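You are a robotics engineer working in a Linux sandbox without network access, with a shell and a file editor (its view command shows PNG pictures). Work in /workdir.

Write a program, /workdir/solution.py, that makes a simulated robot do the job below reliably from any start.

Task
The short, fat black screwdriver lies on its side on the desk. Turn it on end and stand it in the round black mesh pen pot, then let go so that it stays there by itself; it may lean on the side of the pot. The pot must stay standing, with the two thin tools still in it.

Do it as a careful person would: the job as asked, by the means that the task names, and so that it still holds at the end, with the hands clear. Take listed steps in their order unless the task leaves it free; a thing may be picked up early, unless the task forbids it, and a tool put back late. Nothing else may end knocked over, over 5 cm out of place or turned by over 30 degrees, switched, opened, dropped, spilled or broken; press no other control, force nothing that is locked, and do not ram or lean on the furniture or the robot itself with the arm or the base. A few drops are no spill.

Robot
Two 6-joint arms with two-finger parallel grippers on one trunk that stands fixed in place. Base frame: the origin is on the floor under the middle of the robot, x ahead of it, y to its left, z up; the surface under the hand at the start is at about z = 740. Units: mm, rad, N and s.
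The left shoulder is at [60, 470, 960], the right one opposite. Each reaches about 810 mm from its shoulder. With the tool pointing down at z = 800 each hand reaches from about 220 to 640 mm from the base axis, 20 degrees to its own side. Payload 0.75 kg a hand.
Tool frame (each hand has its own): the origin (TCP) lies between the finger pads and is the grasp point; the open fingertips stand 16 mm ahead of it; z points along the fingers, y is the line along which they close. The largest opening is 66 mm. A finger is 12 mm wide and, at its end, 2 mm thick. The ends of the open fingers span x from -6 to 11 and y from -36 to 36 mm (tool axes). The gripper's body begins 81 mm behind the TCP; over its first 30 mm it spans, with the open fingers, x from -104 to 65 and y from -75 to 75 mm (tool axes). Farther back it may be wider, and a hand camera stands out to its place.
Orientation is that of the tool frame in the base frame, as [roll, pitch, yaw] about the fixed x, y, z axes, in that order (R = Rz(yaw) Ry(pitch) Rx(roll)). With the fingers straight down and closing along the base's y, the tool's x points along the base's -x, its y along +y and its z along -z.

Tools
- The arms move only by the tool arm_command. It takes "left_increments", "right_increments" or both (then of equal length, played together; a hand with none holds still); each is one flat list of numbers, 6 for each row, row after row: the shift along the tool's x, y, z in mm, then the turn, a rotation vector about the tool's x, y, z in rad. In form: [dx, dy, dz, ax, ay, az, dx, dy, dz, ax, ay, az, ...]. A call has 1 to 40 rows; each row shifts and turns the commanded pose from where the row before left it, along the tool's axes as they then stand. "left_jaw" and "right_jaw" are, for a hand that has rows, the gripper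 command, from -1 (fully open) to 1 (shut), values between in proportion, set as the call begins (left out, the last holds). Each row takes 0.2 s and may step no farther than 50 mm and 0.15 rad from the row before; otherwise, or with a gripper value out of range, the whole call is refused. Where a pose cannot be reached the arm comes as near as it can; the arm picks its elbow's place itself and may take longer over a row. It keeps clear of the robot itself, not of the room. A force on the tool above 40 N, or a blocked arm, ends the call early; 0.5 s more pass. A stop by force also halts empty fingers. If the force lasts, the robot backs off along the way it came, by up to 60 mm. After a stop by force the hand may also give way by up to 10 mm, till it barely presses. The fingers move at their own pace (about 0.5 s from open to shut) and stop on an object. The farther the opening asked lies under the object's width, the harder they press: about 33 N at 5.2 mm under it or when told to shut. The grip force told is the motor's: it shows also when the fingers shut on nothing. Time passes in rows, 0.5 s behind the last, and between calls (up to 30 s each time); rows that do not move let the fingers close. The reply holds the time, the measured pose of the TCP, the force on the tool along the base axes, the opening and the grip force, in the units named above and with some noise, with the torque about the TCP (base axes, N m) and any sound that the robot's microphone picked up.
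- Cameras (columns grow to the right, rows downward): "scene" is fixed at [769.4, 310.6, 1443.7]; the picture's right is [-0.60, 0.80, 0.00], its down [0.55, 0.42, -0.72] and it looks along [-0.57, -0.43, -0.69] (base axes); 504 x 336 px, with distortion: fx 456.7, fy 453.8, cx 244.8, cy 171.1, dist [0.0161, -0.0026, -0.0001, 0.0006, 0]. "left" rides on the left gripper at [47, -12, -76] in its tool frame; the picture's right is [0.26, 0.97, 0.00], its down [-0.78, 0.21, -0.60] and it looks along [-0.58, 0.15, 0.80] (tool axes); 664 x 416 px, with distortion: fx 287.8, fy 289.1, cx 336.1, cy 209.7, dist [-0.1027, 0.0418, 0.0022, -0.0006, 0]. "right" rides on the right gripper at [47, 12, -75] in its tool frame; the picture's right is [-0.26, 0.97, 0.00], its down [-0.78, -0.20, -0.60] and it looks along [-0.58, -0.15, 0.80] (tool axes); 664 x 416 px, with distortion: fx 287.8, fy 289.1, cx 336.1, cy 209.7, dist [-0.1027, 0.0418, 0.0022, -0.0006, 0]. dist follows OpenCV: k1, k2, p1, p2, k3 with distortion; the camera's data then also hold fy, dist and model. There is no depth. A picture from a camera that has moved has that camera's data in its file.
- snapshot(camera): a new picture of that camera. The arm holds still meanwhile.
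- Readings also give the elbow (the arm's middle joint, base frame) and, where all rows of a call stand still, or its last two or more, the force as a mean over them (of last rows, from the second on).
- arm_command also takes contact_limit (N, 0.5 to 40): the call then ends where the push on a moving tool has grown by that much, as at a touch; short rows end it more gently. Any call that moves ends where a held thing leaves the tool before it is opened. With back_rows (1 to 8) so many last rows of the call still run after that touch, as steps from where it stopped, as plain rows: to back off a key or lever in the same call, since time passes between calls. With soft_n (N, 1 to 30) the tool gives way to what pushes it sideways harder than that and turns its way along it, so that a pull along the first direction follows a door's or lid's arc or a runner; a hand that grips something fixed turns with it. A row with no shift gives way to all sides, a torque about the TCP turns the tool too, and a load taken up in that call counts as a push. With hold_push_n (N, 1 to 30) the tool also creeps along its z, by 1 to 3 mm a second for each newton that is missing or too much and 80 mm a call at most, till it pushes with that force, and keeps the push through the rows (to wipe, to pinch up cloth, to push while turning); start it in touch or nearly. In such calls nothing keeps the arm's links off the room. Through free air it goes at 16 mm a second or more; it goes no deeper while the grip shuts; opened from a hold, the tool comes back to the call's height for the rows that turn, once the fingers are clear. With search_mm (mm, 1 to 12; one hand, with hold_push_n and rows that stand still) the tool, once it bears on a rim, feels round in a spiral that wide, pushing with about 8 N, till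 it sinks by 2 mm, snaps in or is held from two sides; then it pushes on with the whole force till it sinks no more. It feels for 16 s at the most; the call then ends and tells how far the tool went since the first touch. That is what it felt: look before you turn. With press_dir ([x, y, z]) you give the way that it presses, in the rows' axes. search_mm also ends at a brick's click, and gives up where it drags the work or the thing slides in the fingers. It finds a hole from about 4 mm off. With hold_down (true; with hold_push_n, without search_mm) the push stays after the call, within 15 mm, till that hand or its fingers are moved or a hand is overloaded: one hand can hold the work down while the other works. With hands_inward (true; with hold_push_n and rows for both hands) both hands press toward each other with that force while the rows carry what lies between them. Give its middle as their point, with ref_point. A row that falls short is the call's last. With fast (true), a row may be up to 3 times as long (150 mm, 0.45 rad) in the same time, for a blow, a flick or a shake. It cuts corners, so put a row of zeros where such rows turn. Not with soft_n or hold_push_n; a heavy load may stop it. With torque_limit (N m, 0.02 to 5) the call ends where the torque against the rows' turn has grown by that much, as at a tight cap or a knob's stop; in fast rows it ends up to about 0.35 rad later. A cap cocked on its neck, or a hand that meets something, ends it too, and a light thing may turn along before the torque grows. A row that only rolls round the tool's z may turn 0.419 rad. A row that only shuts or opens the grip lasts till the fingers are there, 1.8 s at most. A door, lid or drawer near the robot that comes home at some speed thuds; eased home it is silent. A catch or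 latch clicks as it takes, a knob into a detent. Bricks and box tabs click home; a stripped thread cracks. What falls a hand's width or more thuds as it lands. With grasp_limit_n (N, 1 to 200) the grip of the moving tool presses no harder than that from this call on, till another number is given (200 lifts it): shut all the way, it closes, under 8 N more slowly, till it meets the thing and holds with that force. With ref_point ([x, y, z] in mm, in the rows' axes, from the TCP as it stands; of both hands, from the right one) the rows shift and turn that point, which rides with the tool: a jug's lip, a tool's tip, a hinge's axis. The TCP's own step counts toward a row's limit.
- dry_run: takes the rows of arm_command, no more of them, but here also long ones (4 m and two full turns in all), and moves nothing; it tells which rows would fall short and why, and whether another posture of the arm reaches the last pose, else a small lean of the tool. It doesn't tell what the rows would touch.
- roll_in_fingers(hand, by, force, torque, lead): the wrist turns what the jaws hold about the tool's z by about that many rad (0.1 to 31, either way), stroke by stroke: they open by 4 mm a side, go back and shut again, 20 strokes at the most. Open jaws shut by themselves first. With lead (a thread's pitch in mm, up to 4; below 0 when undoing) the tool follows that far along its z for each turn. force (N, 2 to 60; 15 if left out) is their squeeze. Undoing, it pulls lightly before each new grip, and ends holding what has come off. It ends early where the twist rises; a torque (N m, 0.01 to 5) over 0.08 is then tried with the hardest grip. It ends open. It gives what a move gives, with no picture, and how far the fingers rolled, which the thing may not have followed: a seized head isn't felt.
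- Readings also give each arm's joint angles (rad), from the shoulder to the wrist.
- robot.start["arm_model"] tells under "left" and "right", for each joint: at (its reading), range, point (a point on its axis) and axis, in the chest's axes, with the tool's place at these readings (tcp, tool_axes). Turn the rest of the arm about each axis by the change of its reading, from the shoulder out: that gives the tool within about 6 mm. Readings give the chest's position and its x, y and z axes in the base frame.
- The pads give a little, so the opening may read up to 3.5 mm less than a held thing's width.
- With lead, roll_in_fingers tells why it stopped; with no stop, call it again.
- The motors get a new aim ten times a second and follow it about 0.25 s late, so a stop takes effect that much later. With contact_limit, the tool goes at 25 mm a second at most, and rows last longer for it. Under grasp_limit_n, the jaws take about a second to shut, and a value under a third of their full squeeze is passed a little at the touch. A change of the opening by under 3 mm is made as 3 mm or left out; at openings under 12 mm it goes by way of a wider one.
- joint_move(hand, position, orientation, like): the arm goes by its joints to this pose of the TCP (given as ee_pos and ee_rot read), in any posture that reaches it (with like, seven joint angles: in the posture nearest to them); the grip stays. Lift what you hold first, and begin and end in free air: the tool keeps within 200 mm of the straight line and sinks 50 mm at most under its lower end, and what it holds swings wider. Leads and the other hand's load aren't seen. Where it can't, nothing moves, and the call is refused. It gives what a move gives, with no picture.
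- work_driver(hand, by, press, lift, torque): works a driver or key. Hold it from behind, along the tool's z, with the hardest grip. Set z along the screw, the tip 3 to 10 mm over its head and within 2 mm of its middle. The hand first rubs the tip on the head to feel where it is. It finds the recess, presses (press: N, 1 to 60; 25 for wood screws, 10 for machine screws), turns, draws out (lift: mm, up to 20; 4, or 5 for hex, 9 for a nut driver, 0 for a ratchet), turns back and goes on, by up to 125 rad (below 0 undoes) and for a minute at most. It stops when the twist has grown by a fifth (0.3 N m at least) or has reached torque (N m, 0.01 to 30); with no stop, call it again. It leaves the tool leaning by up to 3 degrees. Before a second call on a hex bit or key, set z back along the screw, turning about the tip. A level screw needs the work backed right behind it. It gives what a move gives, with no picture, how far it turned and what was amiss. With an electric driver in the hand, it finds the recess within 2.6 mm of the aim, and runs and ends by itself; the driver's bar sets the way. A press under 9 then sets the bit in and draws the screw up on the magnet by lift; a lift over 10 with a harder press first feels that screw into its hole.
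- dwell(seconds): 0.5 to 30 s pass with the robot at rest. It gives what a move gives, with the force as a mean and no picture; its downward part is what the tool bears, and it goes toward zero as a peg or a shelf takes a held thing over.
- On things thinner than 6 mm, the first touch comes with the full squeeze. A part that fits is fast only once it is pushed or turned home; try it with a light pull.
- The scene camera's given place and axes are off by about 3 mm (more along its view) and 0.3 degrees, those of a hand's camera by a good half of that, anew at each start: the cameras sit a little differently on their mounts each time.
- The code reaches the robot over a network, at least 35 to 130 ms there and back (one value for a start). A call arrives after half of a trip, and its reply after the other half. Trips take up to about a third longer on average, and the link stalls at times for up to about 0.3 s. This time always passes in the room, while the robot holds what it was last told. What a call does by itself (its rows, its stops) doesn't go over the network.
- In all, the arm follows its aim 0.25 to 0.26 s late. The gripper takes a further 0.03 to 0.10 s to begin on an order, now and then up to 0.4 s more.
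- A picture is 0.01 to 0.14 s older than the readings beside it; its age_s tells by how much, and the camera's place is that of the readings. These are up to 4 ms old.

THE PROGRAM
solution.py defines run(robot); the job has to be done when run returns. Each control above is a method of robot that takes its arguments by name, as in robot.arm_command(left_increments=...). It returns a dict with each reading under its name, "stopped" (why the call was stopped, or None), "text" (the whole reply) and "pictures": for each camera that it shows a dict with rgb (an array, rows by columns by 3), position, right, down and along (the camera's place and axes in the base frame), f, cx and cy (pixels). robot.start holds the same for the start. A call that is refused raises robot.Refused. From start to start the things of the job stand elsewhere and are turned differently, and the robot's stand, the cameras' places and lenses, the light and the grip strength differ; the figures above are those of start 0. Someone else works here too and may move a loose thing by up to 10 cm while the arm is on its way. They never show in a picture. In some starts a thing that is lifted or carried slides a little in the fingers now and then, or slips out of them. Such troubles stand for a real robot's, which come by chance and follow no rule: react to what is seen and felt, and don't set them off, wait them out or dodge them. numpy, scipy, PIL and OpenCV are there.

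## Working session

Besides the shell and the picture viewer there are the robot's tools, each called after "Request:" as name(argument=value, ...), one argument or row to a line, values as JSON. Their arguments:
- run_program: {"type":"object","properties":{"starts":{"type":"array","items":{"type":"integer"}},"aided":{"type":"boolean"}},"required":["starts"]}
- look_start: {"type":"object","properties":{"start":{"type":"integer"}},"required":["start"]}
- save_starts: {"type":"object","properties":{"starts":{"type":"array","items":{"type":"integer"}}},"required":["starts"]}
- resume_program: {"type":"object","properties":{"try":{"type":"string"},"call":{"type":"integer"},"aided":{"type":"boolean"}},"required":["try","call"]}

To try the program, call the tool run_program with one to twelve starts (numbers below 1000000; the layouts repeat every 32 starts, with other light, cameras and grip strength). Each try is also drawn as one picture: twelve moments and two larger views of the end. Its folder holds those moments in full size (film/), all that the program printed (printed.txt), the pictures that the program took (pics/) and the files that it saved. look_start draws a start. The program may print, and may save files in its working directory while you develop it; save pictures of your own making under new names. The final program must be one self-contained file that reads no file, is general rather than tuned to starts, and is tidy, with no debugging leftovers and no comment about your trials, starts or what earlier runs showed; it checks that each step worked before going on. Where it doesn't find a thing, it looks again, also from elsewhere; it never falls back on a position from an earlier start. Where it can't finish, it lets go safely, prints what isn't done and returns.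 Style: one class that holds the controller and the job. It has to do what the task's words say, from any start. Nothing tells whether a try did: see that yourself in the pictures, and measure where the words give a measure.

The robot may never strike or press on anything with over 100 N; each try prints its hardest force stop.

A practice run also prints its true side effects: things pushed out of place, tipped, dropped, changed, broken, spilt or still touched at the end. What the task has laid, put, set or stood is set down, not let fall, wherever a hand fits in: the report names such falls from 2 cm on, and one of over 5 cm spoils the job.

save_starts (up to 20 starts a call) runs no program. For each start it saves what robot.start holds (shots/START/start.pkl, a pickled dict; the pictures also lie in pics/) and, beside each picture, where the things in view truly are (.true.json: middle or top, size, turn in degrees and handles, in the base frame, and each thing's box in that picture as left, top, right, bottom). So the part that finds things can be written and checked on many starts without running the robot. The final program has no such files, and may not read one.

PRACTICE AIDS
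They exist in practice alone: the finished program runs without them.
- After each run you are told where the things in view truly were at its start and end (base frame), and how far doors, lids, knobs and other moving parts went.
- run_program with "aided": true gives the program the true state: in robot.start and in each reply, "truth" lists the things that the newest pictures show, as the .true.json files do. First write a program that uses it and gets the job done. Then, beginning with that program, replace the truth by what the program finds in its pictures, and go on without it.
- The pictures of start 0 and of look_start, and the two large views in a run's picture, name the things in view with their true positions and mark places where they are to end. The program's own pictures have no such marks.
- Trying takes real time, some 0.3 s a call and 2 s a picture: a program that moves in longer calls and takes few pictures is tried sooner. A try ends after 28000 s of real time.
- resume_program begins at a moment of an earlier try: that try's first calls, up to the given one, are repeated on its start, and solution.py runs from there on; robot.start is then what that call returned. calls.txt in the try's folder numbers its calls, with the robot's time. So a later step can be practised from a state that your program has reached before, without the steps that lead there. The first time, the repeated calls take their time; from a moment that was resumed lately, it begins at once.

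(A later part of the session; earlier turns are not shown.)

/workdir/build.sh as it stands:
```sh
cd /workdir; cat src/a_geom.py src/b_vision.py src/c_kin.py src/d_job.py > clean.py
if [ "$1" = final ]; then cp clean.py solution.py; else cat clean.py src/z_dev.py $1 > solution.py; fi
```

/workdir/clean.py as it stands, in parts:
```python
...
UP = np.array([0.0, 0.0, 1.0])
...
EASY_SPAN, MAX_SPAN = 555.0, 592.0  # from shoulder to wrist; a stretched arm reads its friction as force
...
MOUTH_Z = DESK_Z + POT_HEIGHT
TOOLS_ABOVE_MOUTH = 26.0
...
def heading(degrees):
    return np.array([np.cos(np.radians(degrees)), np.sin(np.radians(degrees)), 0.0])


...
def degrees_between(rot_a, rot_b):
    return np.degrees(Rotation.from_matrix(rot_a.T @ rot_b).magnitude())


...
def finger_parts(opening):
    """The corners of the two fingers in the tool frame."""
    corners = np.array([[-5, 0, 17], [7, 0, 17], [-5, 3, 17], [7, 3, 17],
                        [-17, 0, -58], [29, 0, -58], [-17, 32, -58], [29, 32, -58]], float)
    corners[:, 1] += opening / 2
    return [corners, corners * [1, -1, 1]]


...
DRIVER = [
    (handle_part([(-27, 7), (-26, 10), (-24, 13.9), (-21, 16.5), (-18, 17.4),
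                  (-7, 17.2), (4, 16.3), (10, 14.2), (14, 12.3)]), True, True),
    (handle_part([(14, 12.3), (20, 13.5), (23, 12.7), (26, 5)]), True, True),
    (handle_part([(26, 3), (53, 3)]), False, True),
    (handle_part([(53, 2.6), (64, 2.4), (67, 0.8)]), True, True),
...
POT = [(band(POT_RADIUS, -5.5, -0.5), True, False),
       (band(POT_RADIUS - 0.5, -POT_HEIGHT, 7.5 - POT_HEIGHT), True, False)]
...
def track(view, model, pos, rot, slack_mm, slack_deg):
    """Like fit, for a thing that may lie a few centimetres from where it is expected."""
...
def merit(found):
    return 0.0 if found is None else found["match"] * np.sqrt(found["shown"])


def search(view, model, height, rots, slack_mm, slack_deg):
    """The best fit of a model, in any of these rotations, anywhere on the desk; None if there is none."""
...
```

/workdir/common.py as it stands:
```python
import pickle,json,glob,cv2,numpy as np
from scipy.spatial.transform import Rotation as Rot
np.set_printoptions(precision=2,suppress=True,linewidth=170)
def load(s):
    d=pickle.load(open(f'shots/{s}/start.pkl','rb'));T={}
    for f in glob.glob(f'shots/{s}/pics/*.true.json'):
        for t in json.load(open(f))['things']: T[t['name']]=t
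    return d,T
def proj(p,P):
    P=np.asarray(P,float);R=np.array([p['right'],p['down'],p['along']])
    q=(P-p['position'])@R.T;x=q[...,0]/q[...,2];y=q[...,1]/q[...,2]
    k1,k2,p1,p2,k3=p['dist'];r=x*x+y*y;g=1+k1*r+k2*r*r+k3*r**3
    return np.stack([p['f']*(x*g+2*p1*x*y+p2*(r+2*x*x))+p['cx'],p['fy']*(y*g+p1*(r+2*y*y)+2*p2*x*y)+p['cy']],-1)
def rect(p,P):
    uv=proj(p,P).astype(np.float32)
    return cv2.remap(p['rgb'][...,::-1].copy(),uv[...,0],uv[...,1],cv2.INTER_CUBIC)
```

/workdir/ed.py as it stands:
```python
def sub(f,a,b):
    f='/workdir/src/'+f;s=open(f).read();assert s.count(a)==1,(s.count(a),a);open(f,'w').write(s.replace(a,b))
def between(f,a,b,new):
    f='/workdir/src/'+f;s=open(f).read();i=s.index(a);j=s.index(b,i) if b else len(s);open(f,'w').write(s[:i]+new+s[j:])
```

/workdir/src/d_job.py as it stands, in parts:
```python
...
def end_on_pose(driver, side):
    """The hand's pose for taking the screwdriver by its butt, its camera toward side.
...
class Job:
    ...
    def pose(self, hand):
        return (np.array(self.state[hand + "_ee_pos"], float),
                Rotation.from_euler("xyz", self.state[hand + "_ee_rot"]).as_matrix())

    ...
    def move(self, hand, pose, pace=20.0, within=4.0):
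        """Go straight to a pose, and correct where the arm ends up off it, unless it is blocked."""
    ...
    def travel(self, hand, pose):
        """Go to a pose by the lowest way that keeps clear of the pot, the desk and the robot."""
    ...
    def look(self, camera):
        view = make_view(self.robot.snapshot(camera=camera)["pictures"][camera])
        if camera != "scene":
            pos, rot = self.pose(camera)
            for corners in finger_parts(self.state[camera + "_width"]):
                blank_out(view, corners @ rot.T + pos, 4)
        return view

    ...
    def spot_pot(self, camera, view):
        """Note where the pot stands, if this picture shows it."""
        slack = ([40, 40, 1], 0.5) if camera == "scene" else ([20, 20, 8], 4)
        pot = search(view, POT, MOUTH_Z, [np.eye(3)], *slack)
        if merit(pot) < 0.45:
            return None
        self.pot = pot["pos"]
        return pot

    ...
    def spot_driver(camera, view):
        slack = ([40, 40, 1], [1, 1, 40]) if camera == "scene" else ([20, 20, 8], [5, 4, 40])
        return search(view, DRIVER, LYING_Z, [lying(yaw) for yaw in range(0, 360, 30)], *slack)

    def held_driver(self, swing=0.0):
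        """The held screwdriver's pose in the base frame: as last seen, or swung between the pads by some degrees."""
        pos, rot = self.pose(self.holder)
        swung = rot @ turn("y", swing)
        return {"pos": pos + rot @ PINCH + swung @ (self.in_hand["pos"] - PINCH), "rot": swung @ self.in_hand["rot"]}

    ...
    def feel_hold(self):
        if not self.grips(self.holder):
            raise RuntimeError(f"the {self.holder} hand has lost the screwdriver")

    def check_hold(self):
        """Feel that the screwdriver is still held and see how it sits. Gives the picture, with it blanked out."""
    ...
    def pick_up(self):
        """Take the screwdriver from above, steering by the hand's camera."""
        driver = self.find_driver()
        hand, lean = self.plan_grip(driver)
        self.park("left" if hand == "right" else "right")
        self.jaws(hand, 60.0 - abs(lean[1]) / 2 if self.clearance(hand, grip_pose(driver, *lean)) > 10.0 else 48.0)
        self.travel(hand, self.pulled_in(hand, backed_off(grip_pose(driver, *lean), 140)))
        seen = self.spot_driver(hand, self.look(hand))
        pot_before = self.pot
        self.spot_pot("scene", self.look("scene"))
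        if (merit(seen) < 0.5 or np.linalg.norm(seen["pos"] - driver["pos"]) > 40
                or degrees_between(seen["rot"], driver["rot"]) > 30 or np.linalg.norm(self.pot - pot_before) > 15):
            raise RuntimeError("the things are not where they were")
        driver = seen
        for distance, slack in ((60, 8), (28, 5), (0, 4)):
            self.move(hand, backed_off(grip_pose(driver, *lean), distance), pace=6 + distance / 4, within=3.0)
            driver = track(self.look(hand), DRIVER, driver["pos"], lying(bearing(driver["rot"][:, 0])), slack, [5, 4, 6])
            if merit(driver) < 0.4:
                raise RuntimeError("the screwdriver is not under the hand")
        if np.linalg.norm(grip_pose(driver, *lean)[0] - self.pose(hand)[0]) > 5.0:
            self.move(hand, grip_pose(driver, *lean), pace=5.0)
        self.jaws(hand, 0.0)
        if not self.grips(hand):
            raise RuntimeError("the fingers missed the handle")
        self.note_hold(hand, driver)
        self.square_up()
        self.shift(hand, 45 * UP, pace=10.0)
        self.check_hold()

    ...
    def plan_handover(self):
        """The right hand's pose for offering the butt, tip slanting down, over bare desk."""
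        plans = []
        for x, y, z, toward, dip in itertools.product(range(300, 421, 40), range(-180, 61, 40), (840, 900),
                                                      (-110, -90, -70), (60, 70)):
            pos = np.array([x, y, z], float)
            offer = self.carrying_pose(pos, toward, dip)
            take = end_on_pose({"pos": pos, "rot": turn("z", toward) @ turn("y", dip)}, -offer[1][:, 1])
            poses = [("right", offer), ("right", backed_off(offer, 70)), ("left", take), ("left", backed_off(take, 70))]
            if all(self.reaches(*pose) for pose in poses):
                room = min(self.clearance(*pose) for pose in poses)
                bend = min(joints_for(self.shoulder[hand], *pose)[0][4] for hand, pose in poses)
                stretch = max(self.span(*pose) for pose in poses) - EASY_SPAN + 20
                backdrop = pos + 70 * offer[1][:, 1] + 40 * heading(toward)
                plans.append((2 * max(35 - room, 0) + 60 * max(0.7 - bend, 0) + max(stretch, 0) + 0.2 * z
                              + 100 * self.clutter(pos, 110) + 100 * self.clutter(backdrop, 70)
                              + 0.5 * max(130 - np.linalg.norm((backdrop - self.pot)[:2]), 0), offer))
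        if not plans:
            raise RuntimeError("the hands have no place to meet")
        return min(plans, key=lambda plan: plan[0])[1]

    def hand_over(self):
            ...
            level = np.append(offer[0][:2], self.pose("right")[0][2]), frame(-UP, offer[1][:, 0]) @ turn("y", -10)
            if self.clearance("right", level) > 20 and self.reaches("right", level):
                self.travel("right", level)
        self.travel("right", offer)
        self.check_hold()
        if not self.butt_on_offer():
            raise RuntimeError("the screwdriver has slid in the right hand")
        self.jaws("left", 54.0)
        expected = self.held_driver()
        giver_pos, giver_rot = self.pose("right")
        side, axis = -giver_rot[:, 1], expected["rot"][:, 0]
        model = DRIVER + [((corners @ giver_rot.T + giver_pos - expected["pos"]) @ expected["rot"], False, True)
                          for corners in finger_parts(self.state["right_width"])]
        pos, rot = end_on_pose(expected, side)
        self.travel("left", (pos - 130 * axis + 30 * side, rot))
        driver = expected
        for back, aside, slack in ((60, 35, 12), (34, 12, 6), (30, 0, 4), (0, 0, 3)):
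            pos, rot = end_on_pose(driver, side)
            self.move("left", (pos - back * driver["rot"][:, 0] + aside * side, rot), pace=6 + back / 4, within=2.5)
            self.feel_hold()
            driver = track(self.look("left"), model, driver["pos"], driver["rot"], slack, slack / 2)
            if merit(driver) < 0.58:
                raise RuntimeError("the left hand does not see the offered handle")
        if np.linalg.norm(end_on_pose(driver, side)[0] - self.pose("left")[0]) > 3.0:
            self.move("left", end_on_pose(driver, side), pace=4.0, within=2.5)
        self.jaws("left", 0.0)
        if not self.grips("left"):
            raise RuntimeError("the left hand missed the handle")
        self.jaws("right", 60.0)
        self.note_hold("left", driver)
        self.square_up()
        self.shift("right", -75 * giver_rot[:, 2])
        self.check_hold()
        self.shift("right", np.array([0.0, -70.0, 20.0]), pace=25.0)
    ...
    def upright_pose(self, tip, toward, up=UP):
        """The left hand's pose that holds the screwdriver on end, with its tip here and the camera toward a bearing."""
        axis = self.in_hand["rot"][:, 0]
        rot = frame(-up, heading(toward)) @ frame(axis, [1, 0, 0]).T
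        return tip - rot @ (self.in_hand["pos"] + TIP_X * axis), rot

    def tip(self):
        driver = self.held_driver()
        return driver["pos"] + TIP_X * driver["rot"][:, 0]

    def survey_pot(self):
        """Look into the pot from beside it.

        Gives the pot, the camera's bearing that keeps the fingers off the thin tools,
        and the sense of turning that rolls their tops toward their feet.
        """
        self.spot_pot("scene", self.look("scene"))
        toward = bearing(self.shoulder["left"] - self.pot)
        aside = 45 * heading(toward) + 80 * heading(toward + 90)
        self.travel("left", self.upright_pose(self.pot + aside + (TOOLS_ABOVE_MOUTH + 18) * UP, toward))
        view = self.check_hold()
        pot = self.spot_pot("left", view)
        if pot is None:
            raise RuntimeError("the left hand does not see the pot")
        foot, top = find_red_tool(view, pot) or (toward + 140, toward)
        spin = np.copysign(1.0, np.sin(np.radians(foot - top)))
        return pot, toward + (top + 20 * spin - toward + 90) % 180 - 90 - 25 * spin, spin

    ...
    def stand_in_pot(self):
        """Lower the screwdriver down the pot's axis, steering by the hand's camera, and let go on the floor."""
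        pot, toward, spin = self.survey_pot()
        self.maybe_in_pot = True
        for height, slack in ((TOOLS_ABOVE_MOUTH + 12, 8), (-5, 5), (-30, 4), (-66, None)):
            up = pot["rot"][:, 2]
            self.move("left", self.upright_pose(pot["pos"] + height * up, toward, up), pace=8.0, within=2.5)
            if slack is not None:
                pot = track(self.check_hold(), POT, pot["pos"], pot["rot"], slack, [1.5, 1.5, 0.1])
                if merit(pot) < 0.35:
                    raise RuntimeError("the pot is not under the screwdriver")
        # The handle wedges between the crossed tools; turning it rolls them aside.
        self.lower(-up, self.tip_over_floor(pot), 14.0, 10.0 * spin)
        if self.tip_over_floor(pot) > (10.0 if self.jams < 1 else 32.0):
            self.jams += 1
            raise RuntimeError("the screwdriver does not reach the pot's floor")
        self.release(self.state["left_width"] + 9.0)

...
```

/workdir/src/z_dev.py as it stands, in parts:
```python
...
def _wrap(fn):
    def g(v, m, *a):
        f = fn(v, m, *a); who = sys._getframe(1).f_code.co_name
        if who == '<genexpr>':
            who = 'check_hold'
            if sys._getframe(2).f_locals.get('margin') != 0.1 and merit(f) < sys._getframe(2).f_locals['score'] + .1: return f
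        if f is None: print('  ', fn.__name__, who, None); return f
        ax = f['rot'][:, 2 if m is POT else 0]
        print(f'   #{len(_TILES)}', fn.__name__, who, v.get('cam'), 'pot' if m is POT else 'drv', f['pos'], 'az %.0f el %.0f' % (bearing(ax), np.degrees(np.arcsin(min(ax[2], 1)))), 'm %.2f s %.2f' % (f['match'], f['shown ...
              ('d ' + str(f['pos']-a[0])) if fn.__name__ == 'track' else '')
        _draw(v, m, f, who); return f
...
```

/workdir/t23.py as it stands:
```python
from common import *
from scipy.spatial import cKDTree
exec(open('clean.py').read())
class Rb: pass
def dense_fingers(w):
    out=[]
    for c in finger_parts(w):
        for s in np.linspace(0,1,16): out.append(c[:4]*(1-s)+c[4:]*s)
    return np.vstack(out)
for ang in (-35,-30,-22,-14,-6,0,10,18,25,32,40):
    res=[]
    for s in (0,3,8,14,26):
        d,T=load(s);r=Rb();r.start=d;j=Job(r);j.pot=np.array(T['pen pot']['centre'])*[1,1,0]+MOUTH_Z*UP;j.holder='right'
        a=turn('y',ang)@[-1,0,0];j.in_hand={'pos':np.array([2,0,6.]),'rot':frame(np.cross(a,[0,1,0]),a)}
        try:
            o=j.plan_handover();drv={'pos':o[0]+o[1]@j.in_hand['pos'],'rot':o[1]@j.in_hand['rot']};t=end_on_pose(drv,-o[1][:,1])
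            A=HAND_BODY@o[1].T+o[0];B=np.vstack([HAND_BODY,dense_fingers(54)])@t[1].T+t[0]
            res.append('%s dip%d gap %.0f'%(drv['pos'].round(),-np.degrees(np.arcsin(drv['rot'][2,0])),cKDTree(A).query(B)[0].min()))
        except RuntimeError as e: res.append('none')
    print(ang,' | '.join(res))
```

```bash
cd /workdir && cat > t27.py <<'E'
import re,glob,sys,numpy as np
for f in sorted(glob.glob(sys.argv[1]+'/dev.txt')):
    out=[]
    for l in open(f):
        m=re.search(r'(?:track|search) (\w+) (\w)\w+\[(\d+)\] pot.* m (\S+) s (\S+)(?: d \[(.*)\])?',l)
        if m: out.append(('%s%d'%(m[2].upper() if m[1]=='spot_pot' else 't',round(100*float(m[4])*float(m[5])**.5)))+('/%d'%np.linalg.norm(np.array(m[6].split(),float)) if m[6] else ''))
    print(f[5:16],' '.join(out))
E
python3 t27.py 'runs/01[346]_*'; grep -n "spot_pot left" runs/016_start34/dev.txt | head -1;  python3 -c "
import cv2
i=cv2.imread('runs/016_start34/fits.png');cv2.imwrite('m.png',i[480:720])"
```

```text
013_start19 S76 S71 S74 L70 t66/7 t65/2 t63/1 S62 L70
013_start20 S67 S36 S50 L53 t64/6 t64/2 t64/1 S71 L73
013_start21 S72 S71 S71 L55 t65/9 t64/2 t60/0 S68 L70
013_start22 S65 S64 S64 L58 t64/7 t66/2 t64/0 S47 L68
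013_start23 S66 S67 S67 S65 S66 S65 S65 L55 t66/13 t66/4 t64/2 S49 L67
013_start24 S74 S74 S74 L58 t68/4 t68/1 t69/0 S66 L70
013_start25 S76 S79 S76 L62 t66/9 t66/2 t67/2 S58 L67
013_start26 S78 S77 S76 S76 S76 S77 S80 L58 t58/10 t63/2 t64/1 S74 L67
014_start26 S78 S77 S81 L58 t64/10 t66/3 t66/1 S73 L71
014_start27 S85 S85 S85 L60 t64/7 t66/2 t65/0 S76 L70
014_start28 S66 S65 S65 S65 S66 L57 t67/6 t64/2 t63/1 S46 L71
014_start29 S92 S93 S92 S92 S93 L57 t65/2 t66/1 t66/0 S85 L74
014_start30 S81 S63 S82 L69 t62/3 t64/3 t61/1 S78 L71
014_start31 S80 S77 S40 L67 t67/13 t65/2 t68/2 S71 L62
016_start33 S85 S76 S46 L63 t66/20 t66/4 t63/3 S72 L67
016_start34 S79 S77 S78 L49 t66/9 t66/2 t67/2 S70 L71
016_start35 S88 S88 S88 L68 t61/8 t66/4 t63/2 S79 L67
016_start37 S71 S36 S70 L62 t61/6 t66/3 t65/2 S72 L74
016_start40 S73 S74 S73 S73 S73 L62 t65/5 t64/2 t65/1 S59 L69
016_start41 S62 S61 S60 S60 S62 L59 t59/5 t62/1 t64/1 S35 L70
016_start43 S83 S83 S94 S92 S92 S93 S81 L59 t65/6 t65/2 t63/1 S88 L71
016_start44 S81 S82 S80 L64 t65/4 t66/2 t63/1 S73 L70
63:   #16 search spot_pot left[14] pot [368.7  94.9 839.4] az 76 el 87 m 0.60 s 0.67 
```

View /workdir/m.png

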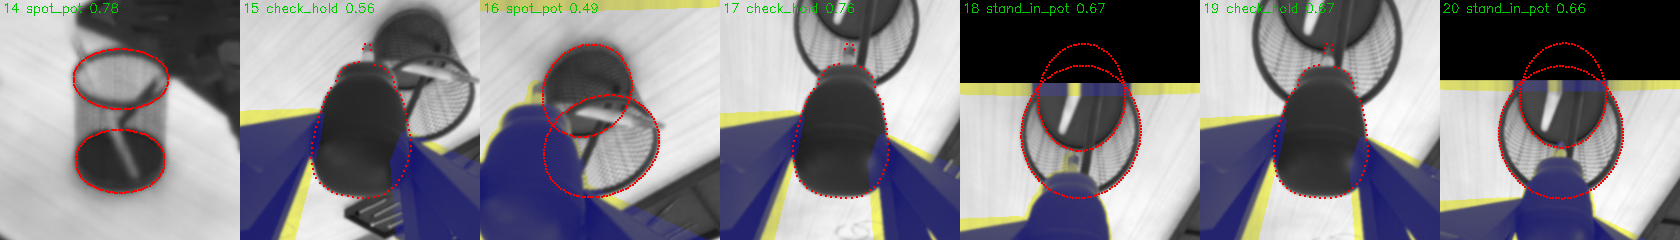

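```bash
cd /workdir && grep -hE "spot_pot scene.* m 0\.[1-4]" runs/01*/dev.txt | tr -s ' ' | cut -c1-100; cat > e2.py <<'E'
from ed import *
D='d_job.py'
between(D,'        slack = ([40, 40, 1], 0.5) if camera','        if merit(pot) < 0.45','''        if camera == "scene":
            pot = search(view, POT, MOUTH_Z, [np.eye(3)], [40, 40, 1], 0.5)
        else:
            pot = max((search(view, POT, MOUTH_Z + off, [np.eye(3)], [20, 20, 12], 6) for off in (0, -18, 18)), key=merit)
''')
between(D,'        pot_before = self.pot\n','        driver = seen\n','''        if (self.things_moved(driver) or merit(seen) < 0.5 or np.linalg.norm(seen["pos"] - driver["pos"]) > 75
                or degrees_between(seen["rot"], driver["rot"]) > 35):
            raise RuntimeError("the things are not where they were")
''')
sub(D,'''    def held_driver(''','''    def things_moved(self, driver):
        """Whether the fixed camera shows the pot or the lying screwdriver in a new place."""
        pot_before, view = self.pot, self.look("scene")
        self.spot_pot("scene", view)
        seen = self.spot_driver("scene", view)
        return (np.linalg.norm(self.pot - pot_before) > 15
                or (merit(seen) > 0.72 and np.linalg.norm(seen["pos"] - driver["pos"]) > 15))

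    def held_driver(''')
sub(D,'((60, 8), (28, 5), (0, 4))','((60, 15), (28, 8), (0, 5))')
sub(D,'''        self.travel("left", (pos - 130 * axis + 30 * side, rot))
        driver = expected
        for back, aside, slack in ((60, 35, 12), (34, 12, 6), (30, 0, 4), (0, 0, 3)):
            pos, rot = end_on_pose(driver, side)
            self.move("left", (pos - back * driver["rot"][:, 0] + aside * side, rot), pace=6 + back / 4, within=2.5)
            self.feel_hold()
            driver = track(self.look("left"), model, driver["pos"], driver["rot"], slack, slack / 2)
            if merit(driver) < 0.58:
                raise RuntimeError("the left hand does not see the offered handle")
        if np.linalg.norm(end_on_pose(driver, side)[0] - self.pose("left")[0]) > 3.0:
            self.move("left", end_on_pose(driver, side), pace=4.0, within=2.5)
''','''        self.travel("left", (pos - 130 * driver["rot"][:, 0] + 40 * side, rot))
        # The two arms' readings disagree by centimetres, so the left hand steers by its own camera.
        for slack, back, aside in ((32, 60, 35), (10, 34, 12), (6, 30, 0), (4, 0, 0), (3, 0, 0)):
            self.feel_hold()
            driver = track(self.look("left"), model, driver["pos"], driver["rot"], slack, min(slack / 2, 7))
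            if merit(driver) < 0.58:
                raise RuntimeError("the left hand does not see the offered handle")
            pos, rot = end_on_pose(driver, side)
            pos = pos - back * driver["rot"][:, 0] + aside * side
            if np.linalg.norm(pos - self.pose("left")[0]) > 3.0:
                self.move("left", (pos, rot), pace=6 + back / 4, within=2.5)
''')
sub(D,'''        expected = self.held_driver()
        giver_pos, giver_rot = self.pose("right")
        side, axis = -giver_rot[:, 1], expected["rot"][:, 0]
        model = DRIVER + [((corners @ giver_rot.T + giver_pos - expected["pos"]) @ expected["rot"], False, True)
                          for corners in finger_parts(self.state["right_width"])]
        pos, rot = end_on_pose(expected, side)
''','''        driver = self.held_driver()
        giver_pos, giver_rot = self.pose("right")
        side = -giver_rot[:, 1]
        model = DRIVER + [((corners @ giver_rot.T + giver_pos - driver["pos"]) @ driver["rot"], False, True)
                          for corners in finger_parts(self.state["right_width"])]
        pos, rot = end_on_pose(driver, side)
''')
between(D,'        aside = 45 * heading(toward)','        foot, top = find_red','''        for ahead, aside in ((45, 85), (45, 120), (70, -70)):
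            beside = self.pot + ahead * heading(toward) + aside * heading(toward + 90)
            self.travel("left", self.upright_pose(beside + (TOOLS_ABOVE_MOUTH + 18) * UP, toward))
            view = self.check_hold()
            pot = self.spot_pot("left", view)
            if pot is not None:
                break
        else:
            raise RuntimeError("the left hand does not see the pot")
''')
sub(D,'((TOOLS_ABOVE_MOUTH + 12, 8), (-5, 5), (-30, 4), (-66, None))','((TOOLS_ABOVE_MOUTH + 12, 16), (-5, 6), (-30, 4), (-66, None))')
E
python3 e2.py && sh build.sh && python3 -c "import solution"
```

```text
 #25 search spot_pot scene[25] pot [477.2 105.7 838.4] az 36 el 90 m 0.46 s 0.79 
 #3 search spot_pot scene[2] pot [429.4 99. 838.2] az -139 el 90 m 0.47 s 1.00 
 #21 search spot_pot scene[19] pot [609.5 379.7 838.1] az -87 el 90 m 0.35 s 1.00 
 #51 search spot_pot scene[53] pot [375.4 165.1 838.5] az 116 el 90 m 0.49 s 1.00 
 #19 search spot_pot scene[16] pot [609.7 379.6 838.1] az -92 el 90 m 0.31 s 1.00 
 #40 search spot_pot scene[35] pot [421.1 -0.1 838.2] az 3 el 90 m 0.38 s 1.00 
 #3 search spot_pot scene[2] pot [660.3 507.7 838.1] az 172 el 90 m 0.36 s 1.00 
 #14 search spot_pot scene[13] pot [518.9 129.8 838.1] az 132 el 90 m 0.40 s 1.00 
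 #14 search spot_pot scene[13] pot [374.7 47.2 838. ] az -156 el 90 m 0.46 s 1.00 
 #3 search spot_pot scene[2] pot [430.2 100.8 838. ] az -65 el 90 m 0.36 s 1.00 
 #35 search spot_pot scene[33] pot [429.5 105.3 838.4] az 60 el 90 m 0.40 s 0.78 
```

Request:
run_program(
  starts=[41,32,36,38,39,42],
  aided=true,
)

```text
start 41: the program ran to its end; ended at 88 s after 63 calls; force stops 1, the hardest at 40 N; side effects: none; picture: runs/017_start41/film.png
truly, at the start (base frame, mm): stubby screwdriver middle [341.0, -209.0, 756.0], turned -9.0 degrees; pen pot middle [430.0, 100.0, 789.0], turned 90.0 degrees; fibreglass brush middle [419.0, 108.0, 803.0], turned 90.0 degrees; pin vice middle [441.0, 92.0, 803.0], turned 90.0 degrees
truly, at the end (base frame, mm): stubby screwdriver middle [392.0, -90.0, 754.0], turned -30.0 degrees; pen pot middle [430.0, 100.0, 789.0], turned 90.0 degrees; fibreglass brush middle [419.0, 108.0, 803.0], turned 90.0 degrees; pin vice middle [441.0, 92.0, 803.0], turned 90.0 degrees; lid middle [590.0, -400.0, 813.0], turned 90.0 degrees; glue bottle cap middle [560.0, -500.0, 820.0], turned 90.0 degrees; tin of grey paint middle [590.0, -400.0, 775.0], turned 90.0 degrees; glue bottle middle [560.0, -500.0, 783.0], turned 90.0 degrees; degreaser bottle cap middle [420.0, -700.0, 872.0], turned 102.0 degrees
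truly, parts that move: right catch of the spares tub turns from 0 (shut) to 90 (open) degrees: -0 at the start, -0 to -0 on the way, -0 at the end; tweezer arm turns from 0 (shut) to 5 (open) degrees: 0 at the start, 0 to 0 on the way, 0 at the end
PLAN ('right', (12, 0, 0))
Setback: the left arm stopped in row 3 (left hand): the force on the tool passed its limit at 40 N (the readin
Setback: "local variable ''score'' is not defined"
Not done: the screwdriver is not seen to stand in the pot.

start 32: the program ran to its end; ended at 111 s after 87 calls; force stops 0; side effects: none; picture: runs/017_start32/film.png
truly, at the start (base frame, mm): stubby screwdriver middle [351.0, -127.0, 756.0], turned 8.0 degrees; pen pot middle [480.0, 100.0, 789.0], turned 90.0 degrees; fibreglass brush middle [469.0, 108.0, 803.0], turned 90.0 degrees; pin vice middle [491.0, 92.0, 803.0], turned 90.0 degrees; lid middle [640.0, -400.0, 813.0], turned 90.0 degrees; tin of grey paint middle [640.0, -400.0, 775.0], turned 90.0 degrees; jeweller's screwdriver middle [676.0, -84.0, 746.0], turned 93.0 degrees; glue bottle cap middle [610.0, -500.0, 820.0], turned 90.0 degrees; axle punch middle [672.0, 104.0, 746.0], turned 117.0 degrees
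truly, at the end (base frame, mm): stubby screwdriver middle [342.0, -90.0, 756.0], turned -99.0 degrees; pen pot middle [480.0, 100.0, 789.0], turned 90.0 degrees; fibreglass brush middle [469.0, 108.0, 803.0], turned 90.0 degrees; pin vice middle [491.0, 92.0, 803.0], turned 90.0 degrees; lid middle [640.0, -400.0, 813.0], turned 90.0 degrees; glue bottle cap middle [610.0, -500.0, 820.0], turned 90.0 degrees; degreaser bottle cap middle [470.0, -700.0, 872.0], turned 102.0 degrees; tin of grey paint middle [640.0, -400.0, 775.0], turned 90.0 degrees; glue bottle middle [610.0, -500.0, 783.0], turned 90.0 degrees
truly, parts that move: tweezer arm turns from 0 (shut) to 5 (open) degrees: 0 at the start, 0 to 0 on the way, 0 at the end; right catch of the spares tub turns from 0 (shut) to 90 (open) degrees: -0 at the start, -0 to -0 on the way, -0 at the end
PLAN ('right', (12, 0, 0))
Setback: the right arm stopped in row 5 (right hand): the held thing left the tool; the commanded pose is now
PLAN ('right', (12, 0, 0))
Setback: the screwdriver is not under the hand
PLAN ('right', (12, 0, 0))
Setback: "local variable ''score'' is not defined"
Not done: the screwdriver is not seen to stand in the pot.

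start 36: the program ran to its end; ended at 90 s after 69 calls; force stops 0; side effects: none; picture: runs/017_start36/film.png
truly, at the start (base frame, mm): stubby screwdriver middle [309.0, -212.0, 756.0], turned -109.0 degrees; pen pot middle [430.0, 50.0, 789.0], turned 90.0 degrees; fibreglass brush middle [419.0, 58.0, 803.0], turned 90.0 degrees; pin vice middle [441.0, 42.0, 803.0], turned 90.0 degrees; lid middle [590.0, -450.0, 813.0], turned 90.0 degrees; tin of grey paint middle [590.0, -450.0, 775.0], turned 90.0 degrees; jeweller's screwdriver middle [626.0, -134.0, 746.0], turned 93.0 degrees; jeweller's screwdriver middle [650.0, -120.0, 746.0], turned 97.0 degrees; jeweller's screwdriver middle [678.0, -135.0, 746.0], turned 91.0 degrees
truly, at the end (base frame, mm): stubby screwdriver middle [317.0, -142.0, 756.0], turned -74.0 degrees; pen pot middle [430.0, 50.0, 789.0], turned 90.0 degrees; spray bottle trigger middle [427.0, 625.0, 965.0], turned to -0.0 degrees (shut 0.0, open 20.0); spray bottle middle [390.0, 625.0, 875.0], turned 180.0 degrees; fibreglass brush middle [419.0, 58.0, 803.0], turned 90.0 degrees; lid middle [590.0, -450.0, 813.0], turned 90.0 degrees; pin vice middle [441.0, 42.0, 803.0], turned 90.0 degrees; tin of grey paint middle [590.0, -450.0, 775.0], turned 90.0 degrees; glue bottle middle [560.0, -550.0, 783.0], turned 90.0 degrees
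truly, parts that move: spray bottle trigger turns from 0 (shut) to 20 (open) degrees: -0 at the start, -0 to -0 on the way, -0 at the end; tweezer arm turns from 0 (shut) to 5 (open) degrees: 0 at the start, 0 to 0 on the way, 0 at the end; left catch of the spares tub turns from 0 (shut) to 90 (open) degrees: -0 at the start, -0 to -0 on the way, -0 at the end; right catch of the spares tub turns from 0 (shut) to 90 (open) degrees: -0 at the start, -0 to -0 on the way, -0 at the end
PLAN ('right', (6, 0, 0))
Setback: the screwdriver is not under the hand
PLAN ('right', (6, 0, 0))
Setback: "local variable ''score'' is not defined"
Not done: the screwdriver is not seen to stand in the pot.

start 38: the program ran to its end; ended at 84 s after 58 calls; force stops 0; side effects: none; picture: runs/017_start38/film.png
truly, at the start (base frame, mm): stubby screwdriver middle [398.0, -233.0, 756.0], turned 166.0 degrees; pen pot middle [380.0, 100.0, 789.0], turned 90.0 degrees; fibreglass brush middle [369.0, 109.0, 803.0], turned 90.0 degrees; pin vice middle [391.0, 92.0, 803.0], turned 90.0 degrees; lid middle [540.0, -400.0, 813.0], turned 90.0 degrees; axle punch middle [572.0, 104.0, 746.0], turned 117.0 degrees; brass wheel gauge middle [579.0, 42.0, 745.0], turned 78.0 degrees; jeweller's screwdriver middle [576.0, -84.0, 746.0], turned 93.0 degrees; black tool tray middle [600.0, 74.0, 749.0], turned 95.0 degrees; tin of grey paint middle [540.0, -400.0, 775.0], turned 90.0 degrees; jeweller's screwdriver middle [600.0, -69.0, 746.0], turned 97.0 degrees
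truly, at the end (base frame, mm): stubby screwdriver middle [304.0, -181.0, 754.0], turned -78.0 degrees; pen pot middle [380.0, 100.0, 789.0], turned 90.0 degrees; fibreglass brush middle [369.0, 109.0, 803.0], turned 90.0 degrees; lid middle [540.0, -400.0, 813.0], turned 90.0 degrees; glue bottle cap middle [510.0, -500.0, 820.0], turned 90.0 degrees; pin vice middle [391.0, 92.0, 803.0], turned 90.0 degrees; tin of grey paint middle [540.0, -400.0, 775.0], turned 90.0 degrees; spray bottle trigger middle [376.0, 675.0, 965.0], turned to -0.0 degrees (shut 0.0, open 20.0); glue bottle middle [510.0, -500.0, 783.0], turned 90.0 degrees; spray bottle middle [340.0, 675.0, 875.0], turned -180.0 degrees; degreaser bottle cap middle [370.0, -700.0, 872.0], turned 102.0 degrees; bottle of degreaser middle [370.0, -700.0, 808.0], turned 102.0 degrees
truly, parts that move: spray bottle trigger turns from 0 (shut) to 20 (open) degrees: -0 at the start, -0 to -0 on the way, -0 at the end; left catch of the spares tub turns from 0 (shut) to 90 (open) degrees: -0 at the start, -0 to -0 on the way, -0 at the end; right catch of the spares tub turns from 0 (shut) to 90 (open) degrees: -0 at the start, -0 to -0 on the way, -0 at the end; tweezer arm turns from 0 (shut) to 5 (open) degrees: 0 at the start, 0 to 0 on the way, 0 at the end
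PLAN ('right', (12, 0, 0))
Setback: "local variable ''score'' is not defined"
Not done: the screwdriver is not seen to stand in the pot.

start 39: the program ran to its end; ended at 102 s after 70 calls; force stops 0; side effects: none; picture: runs/017_start39/film.png
truly, at the start (base frame, mm): stubby screwdriver middle [328.0, -176.0, 756.0], turned 104.0 degrees; pen pot middle [380.0, 150.0, 789.0], turned 90.0 degrees; fibreglass brush middle [369.0, 159.0, 803.0], turned 90.0 degrees; pin vice middle [391.0, 142.0, 803.0], turned 90.0 degrees; lid middle [540.0, -350.0, 813.0], turned 90.0 degrees; axle punch middle [572.0, 154.0, 746.0], turned 117.0 degrees; brass wheel gauge middle [579.0, 92.0, 745.0], turned 78.0 degrees; black tool tray middle [600.0, 124.0, 749.0], turned 95.0 degrees; tin of grey paint middle [540.0, -350.0, 775.0], turned 90.0 degrees; jeweller's screwdriver middle [576.0, -34.0, 746.0], turned 93.0 degrees; tweezer arm middle [622.0, 123.0, 747.0], turned to 0.0 degrees (shut 0.0, open 5.0); steel tweezers middle [627.0, 126.0, 747.0], turned 99.0 degrees; jeweller's screwdriver middle [600.0, -19.0, 746.0], turned 97.0 degrees; jeweller's screwdriver middle [628.0, -35.0, 746.0], turned 91.0 degrees
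truly, at the end (base frame, mm): stubby screwdriver middle [391.0, -124.0, 754.0], turned -35.0 degrees; pen pot middle [380.0, 150.0, 789.0], turned 90.0 degrees; fibreglass brush middle [369.0, 159.0, 803.0], turned 90.0 degrees; pin vice middle [391.0, 142.0, 803.0], turned 90.0 degrees; glue bottle cap middle [510.0, -450.0, 820.0], turned 90.0 degrees; lid middle [540.0, -350.0, 813.0], turned 90.0 degrees; glue bottle middle [510.0, -450.0, 783.0], turned 90.0 degrees; tin of grey paint middle [540.0, -350.0, 775.0], turned 90.0 degrees; degreaser bottle cap middle [370.0, -650.0, 872.0], turned 102.0 degrees; bottle of degreaser middle [370.0, -650.0, 808.0], turned 102.0 degrees; spray bottle trigger middle [376.0, 725.0, 965.0], turned to -0.0 degrees (shut 0.0, open 20.0); axle punch middle [572.0, 154.0, 746.0], turned 117.0 degrees; spray bottle middle [340.0, 725.0, 875.0], turned -180.0 degrees
truly, parts that move: tweezer arm turns from 0 (shut) to 5 (open) degrees: 0 at the start, 0 to 0 on the way, 0 at the end; spray bottle trigger turns from 0 (shut) to 20 (open) degrees: -0 at the start, -0 to -0 on the way, -0 at the end; left catch of the spares tub turns from 0 (shut) to 90 (open) degrees: -0 at the start, -0 to -0 on the way, -0 at the end; right catch of the spares tub turns from 0 (shut) to 90 (open) degrees: -0 at the start, -0 to -0 on the way, -0 at the end
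PLAN ('right', (12, 0, 0))
Setback: the screwdriver is not under the hand
PLAN ('right', (12, 0, 0))
Setback: "local variable ''score'' is not defined"
Not done: the screwdriver is not seen to stand in the pot.

start 42: the program ran to its end; ended at 87 s after 59 calls; force stops 0; side effects: none; picture: runs/017_start42/film.png
truly, at the start (base frame, mm): stubby screwdriver middle [315.0, -78.0, 756.0], turned 148.0 degrees; pen pot middle [380.0, 100.0, 789.0], turned 90.0 degrees; fibreglass brush middle [369.0, 109.0, 803.0], turned 90.0 degrees; pin vice middle [391.0, 92.0, 803.0], turned 90.0 degrees; axle punch middle [572.0, 104.0, 746.0], turned 117.0 degrees; brass wheel gauge middle [579.0, 42.0, 745.0], turned 78.0 degrees; black tool tray middle [600.0, 74.0, 749.0], turned 95.0 degrees; tweezer arm middle [622.0, 73.0, 747.0], turned to 0.0 degrees (shut 0.0, open 5.0); jeweller's screwdriver middle [576.0, -84.0, 746.0], turned 93.0 degrees; steel tweezers middle [627.0, 76.0, 747.0], turned 99.0 degrees
truly, at the end (base frame, mm): stubby screwdriver middle [349.0, -173.0, 754.0], turned -71.0 degrees; pen pot middle [380.0, 100.0, 789.0], turned 90.0 degrees; fibreglass brush middle [369.0, 109.0, 803.0], turned 90.0 degrees; lid middle [540.0, -400.0, 813.0], turned 90.0 degrees; pin vice middle [391.0, 92.0, 803.0], turned 90.0 degrees; glue bottle cap middle [510.0, -500.0, 820.0], turned 90.0 degrees; tin of grey paint middle [540.0, -400.0, 775.0], turned 90.0 degrees; glue bottle middle [510.0, -500.0, 783.0], turned 90.0 degrees; degreaser bottle cap middle [370.0, -700.0, 872.0], turned 102.0 degrees; bottle of degreaser middle [370.0, -700.0, 808.0], turned 102.0 degrees
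truly, parts that move: tweezer arm turns from 0 (shut) to 5 (open) degrees: 0 at the start, 0 to 0 on the way, 0 at the end; right catch of the spares tub turns from 0 (shut) to 90 (open) degrees: -0 at the start, -0 to -0 on the way, -0 at the end; left catch of the spares tub turns from 0 (shut) to 90 (open) degrees: -0 at the start, -0 to -0 on the way, -0 at the end
PLAN ('right', (12, 0, 0))
Setback: "local variable ''score'' is not defined"
Not done: the screwdriver is not seen to stand in the pot.
```

```bash
cd /workdir && python3 - <<'E'
from ed import *
sub('z_dev.py','''            who = 'check_hold'
            if sys''','''            who = sys._getframe(2).f_code.co_name
            if who == 'check_hold' and sys''')
E
sh build.sh; ./lg 17 41 | sed -n 31,66p | cut -c1-175
```

```text
 travel r t26.9 15 [420.7 -64.6 834.2] err [-1.7 1.9 -5.9] 0.8 F [16.8 8.0 -10.6] w 35.3
 move r t27.7 1 [423 -66 840.6] err [0.6 0.5 0.5] 0.2 F [16.7 8.5 -10.1] w 35.3
 [7] TRUE drv [460.4 -75.9 865.2] tilt 61 pot [430 100] 0
 #9 track check_hold right[7] drv [421.5 -62.1 840.4] az -71 el -60 m 0.95 s 0.75 d [0.8 -2.6 -0.1]
 hold right [1.3 -0.1 4] [-81.7 -0.7 -8.2]
 jaws left 54.0 54.0 0.1
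 travel l t32.7 15 [356.6 -7.6 964] err [-3.2 -2.6 -6.4] 1.0 F [-8.2 15.8 -2.1] w 54.0
 move l t33.6 1 [359.9 -5.7 964.5] err [0.1 -0.7 -5.9] 0.6 F [6.6 -13.3 -3.0] w 54.0
 [8] TRUE drv [460.7 -76.9 865.9] tilt 61 pot [430 100] 0
 #10 track hand_over left[8] drv [456.8 -79 870.5] az -76 el -67 m 0.90 s 0.89 d [35.3 -16.7 30]
 move l t35.1 4 [414.6 -58.6 949] err [-1.8 1.8 5] 0.5 F [-14.4 24.0 -4.0] w 54.0
 move l t36.0 1 [417.7 -61.4 944.6] err [1.3 -1 0.6] 0.3 F [-16.9 27.0 -6.5] w 54.0
 [9] TRUE drv [460.7 -76.9 866.2] tilt 61 pot [430 100] 0
 #11 track hand_over left[9] drv [457.3 -79.1 869.5] az -80 el -66 m 0.82 s 1.00 d [0.5 -0 -1.1]
 move l t37.5 3 [442.4 -61 918.2] err [0.1 0.5 -0.6] 0.1 F [-17.4 24.8 -2.2] w 54.0
 [10] TRUE drv [460.7 -76.9 866.2] tilt 61 pot [430 100] 0
 #12 track hand_over left[10] drv [456.6 -79.7 868.9] az -81 el -66 m 0.86 s 1.00 d [-0.7 -0.7 -0.5]
 move l t38.4 1 [453 -60.7 914.3] err [-0.5 -0.8 -0.4] 0.2 F [-20.7 28.3 -4.9] w 54.0
 [11] TRUE drv [460.7 -76.9 866.9] tilt 61 pot [430 100] 0
 #13 track hand_over left[11] drv [456.4 -80.1 869.1] az -81 el -66 m 0.98 s 1.00 d [-0.2 -0.3 0.1]
 move l t40.2 5 [454 -72.3 887.2] err [-1.2 -0.1 -0.2] 0.3 F [-17.7 25.9 -1.4] w 54.0
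 [12] TRUE drv [460.7 -76.9 867.2] tilt 61 pot [430 100] 0
 #14 track hand_over left[12] drv [456 -79.6 869.7] az -82 el -66 m 0.67 s 1.00 d [-0.4 0.5 0.6]
 jaws left 0.0 31.0 29.4
 jaws right 60.0 60.5 0.1
 hold left [4.2 1.2 17.7] [15 -0 75]
 move r t44.8 5 [446 -131.9 870.3] err [-2.7 1.5 -1.5] 0.5 F [14.8 7.5 -9.1] w 60.5
 [13] TRUE drv [461.7 -78.9 867.2] tilt 60 pot [430 100] 0
 #15 track check_hold left[13] drv [456.4 -81.8 871.8] az -82 el -66 m 0.58 s 0.63 d [0.1 -1.1 1.4]
 hold left [4.3 -1.5 16.8] [15.4 -0.1 74.6]
 move r t46.5 3 [446.6 -202.3 891.1] err [0.6 -0.4 0.8] 0.4 F [15.9 4.3 -8.1] w 60.5
 travel r t50.1 15 [291.2 -331.7 1035.3] err [1.2 -2.7 5.3] 1.6 F [10.8 3.9 5.3] w 60.5
 move r t50.9 1 [289.8 -328.2 1028.7] err [-0.2 0.8 -1.3] 0.4 F [-1.2 -2.9 0.5] w 60.5
 [14] TRUE drv [461.7 -79.9 867.2] tilt 60 pot [430 100] 0
 #16 search spot_pot scene[14] pot [432.8 98.1 838.5] az 59 el 90 m 0.70 s 0.79 
 EXTRA 52.3 {'stopped in row 3 (left hand)': 'the force on the tool passed its limit at 40 N (the readings are from after the stop); the commanded pose is now the measured one
```

```bash
cd /workdir && python3 - <<'E'
from ed import *
sub('d_job.py','for pose in poses) - EASY_SPAN + 20','for pose in poses) - EASY_SPAN + 35')
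E
sh build.sh; python3 t23.py | sed -n 4,6p
```

```text
-14 [420. -20. 900.] dip59 gap 32 | [340. -20. 900.] dip70 gap 32 | [ 300. -100.  900.] dip59 gap 32 | [300.  20. 900.] dip70 gap 32 | [300. -20. 900.] dip70 gap 32
-6 [380. -60. 840.] dip60 gap 23 | [340. -60. 840.] dip59 gap 23 | [ 300. -100.  840.] dip59 gap 23 | [ 300. -100.  840.] dip59 gap 23 | [ 300. -100.  840.] dip59 gap 23
0 [380. -60. 840.] dip59 gap 17 | [340. -60. 840.] dip70 gap 17 | [ 300. -100.  840.] dip59 gap 17 | [ 300. -100.  840.] dip59 gap 17 | [ 300. -100.  840.] dip59 gap 17
```

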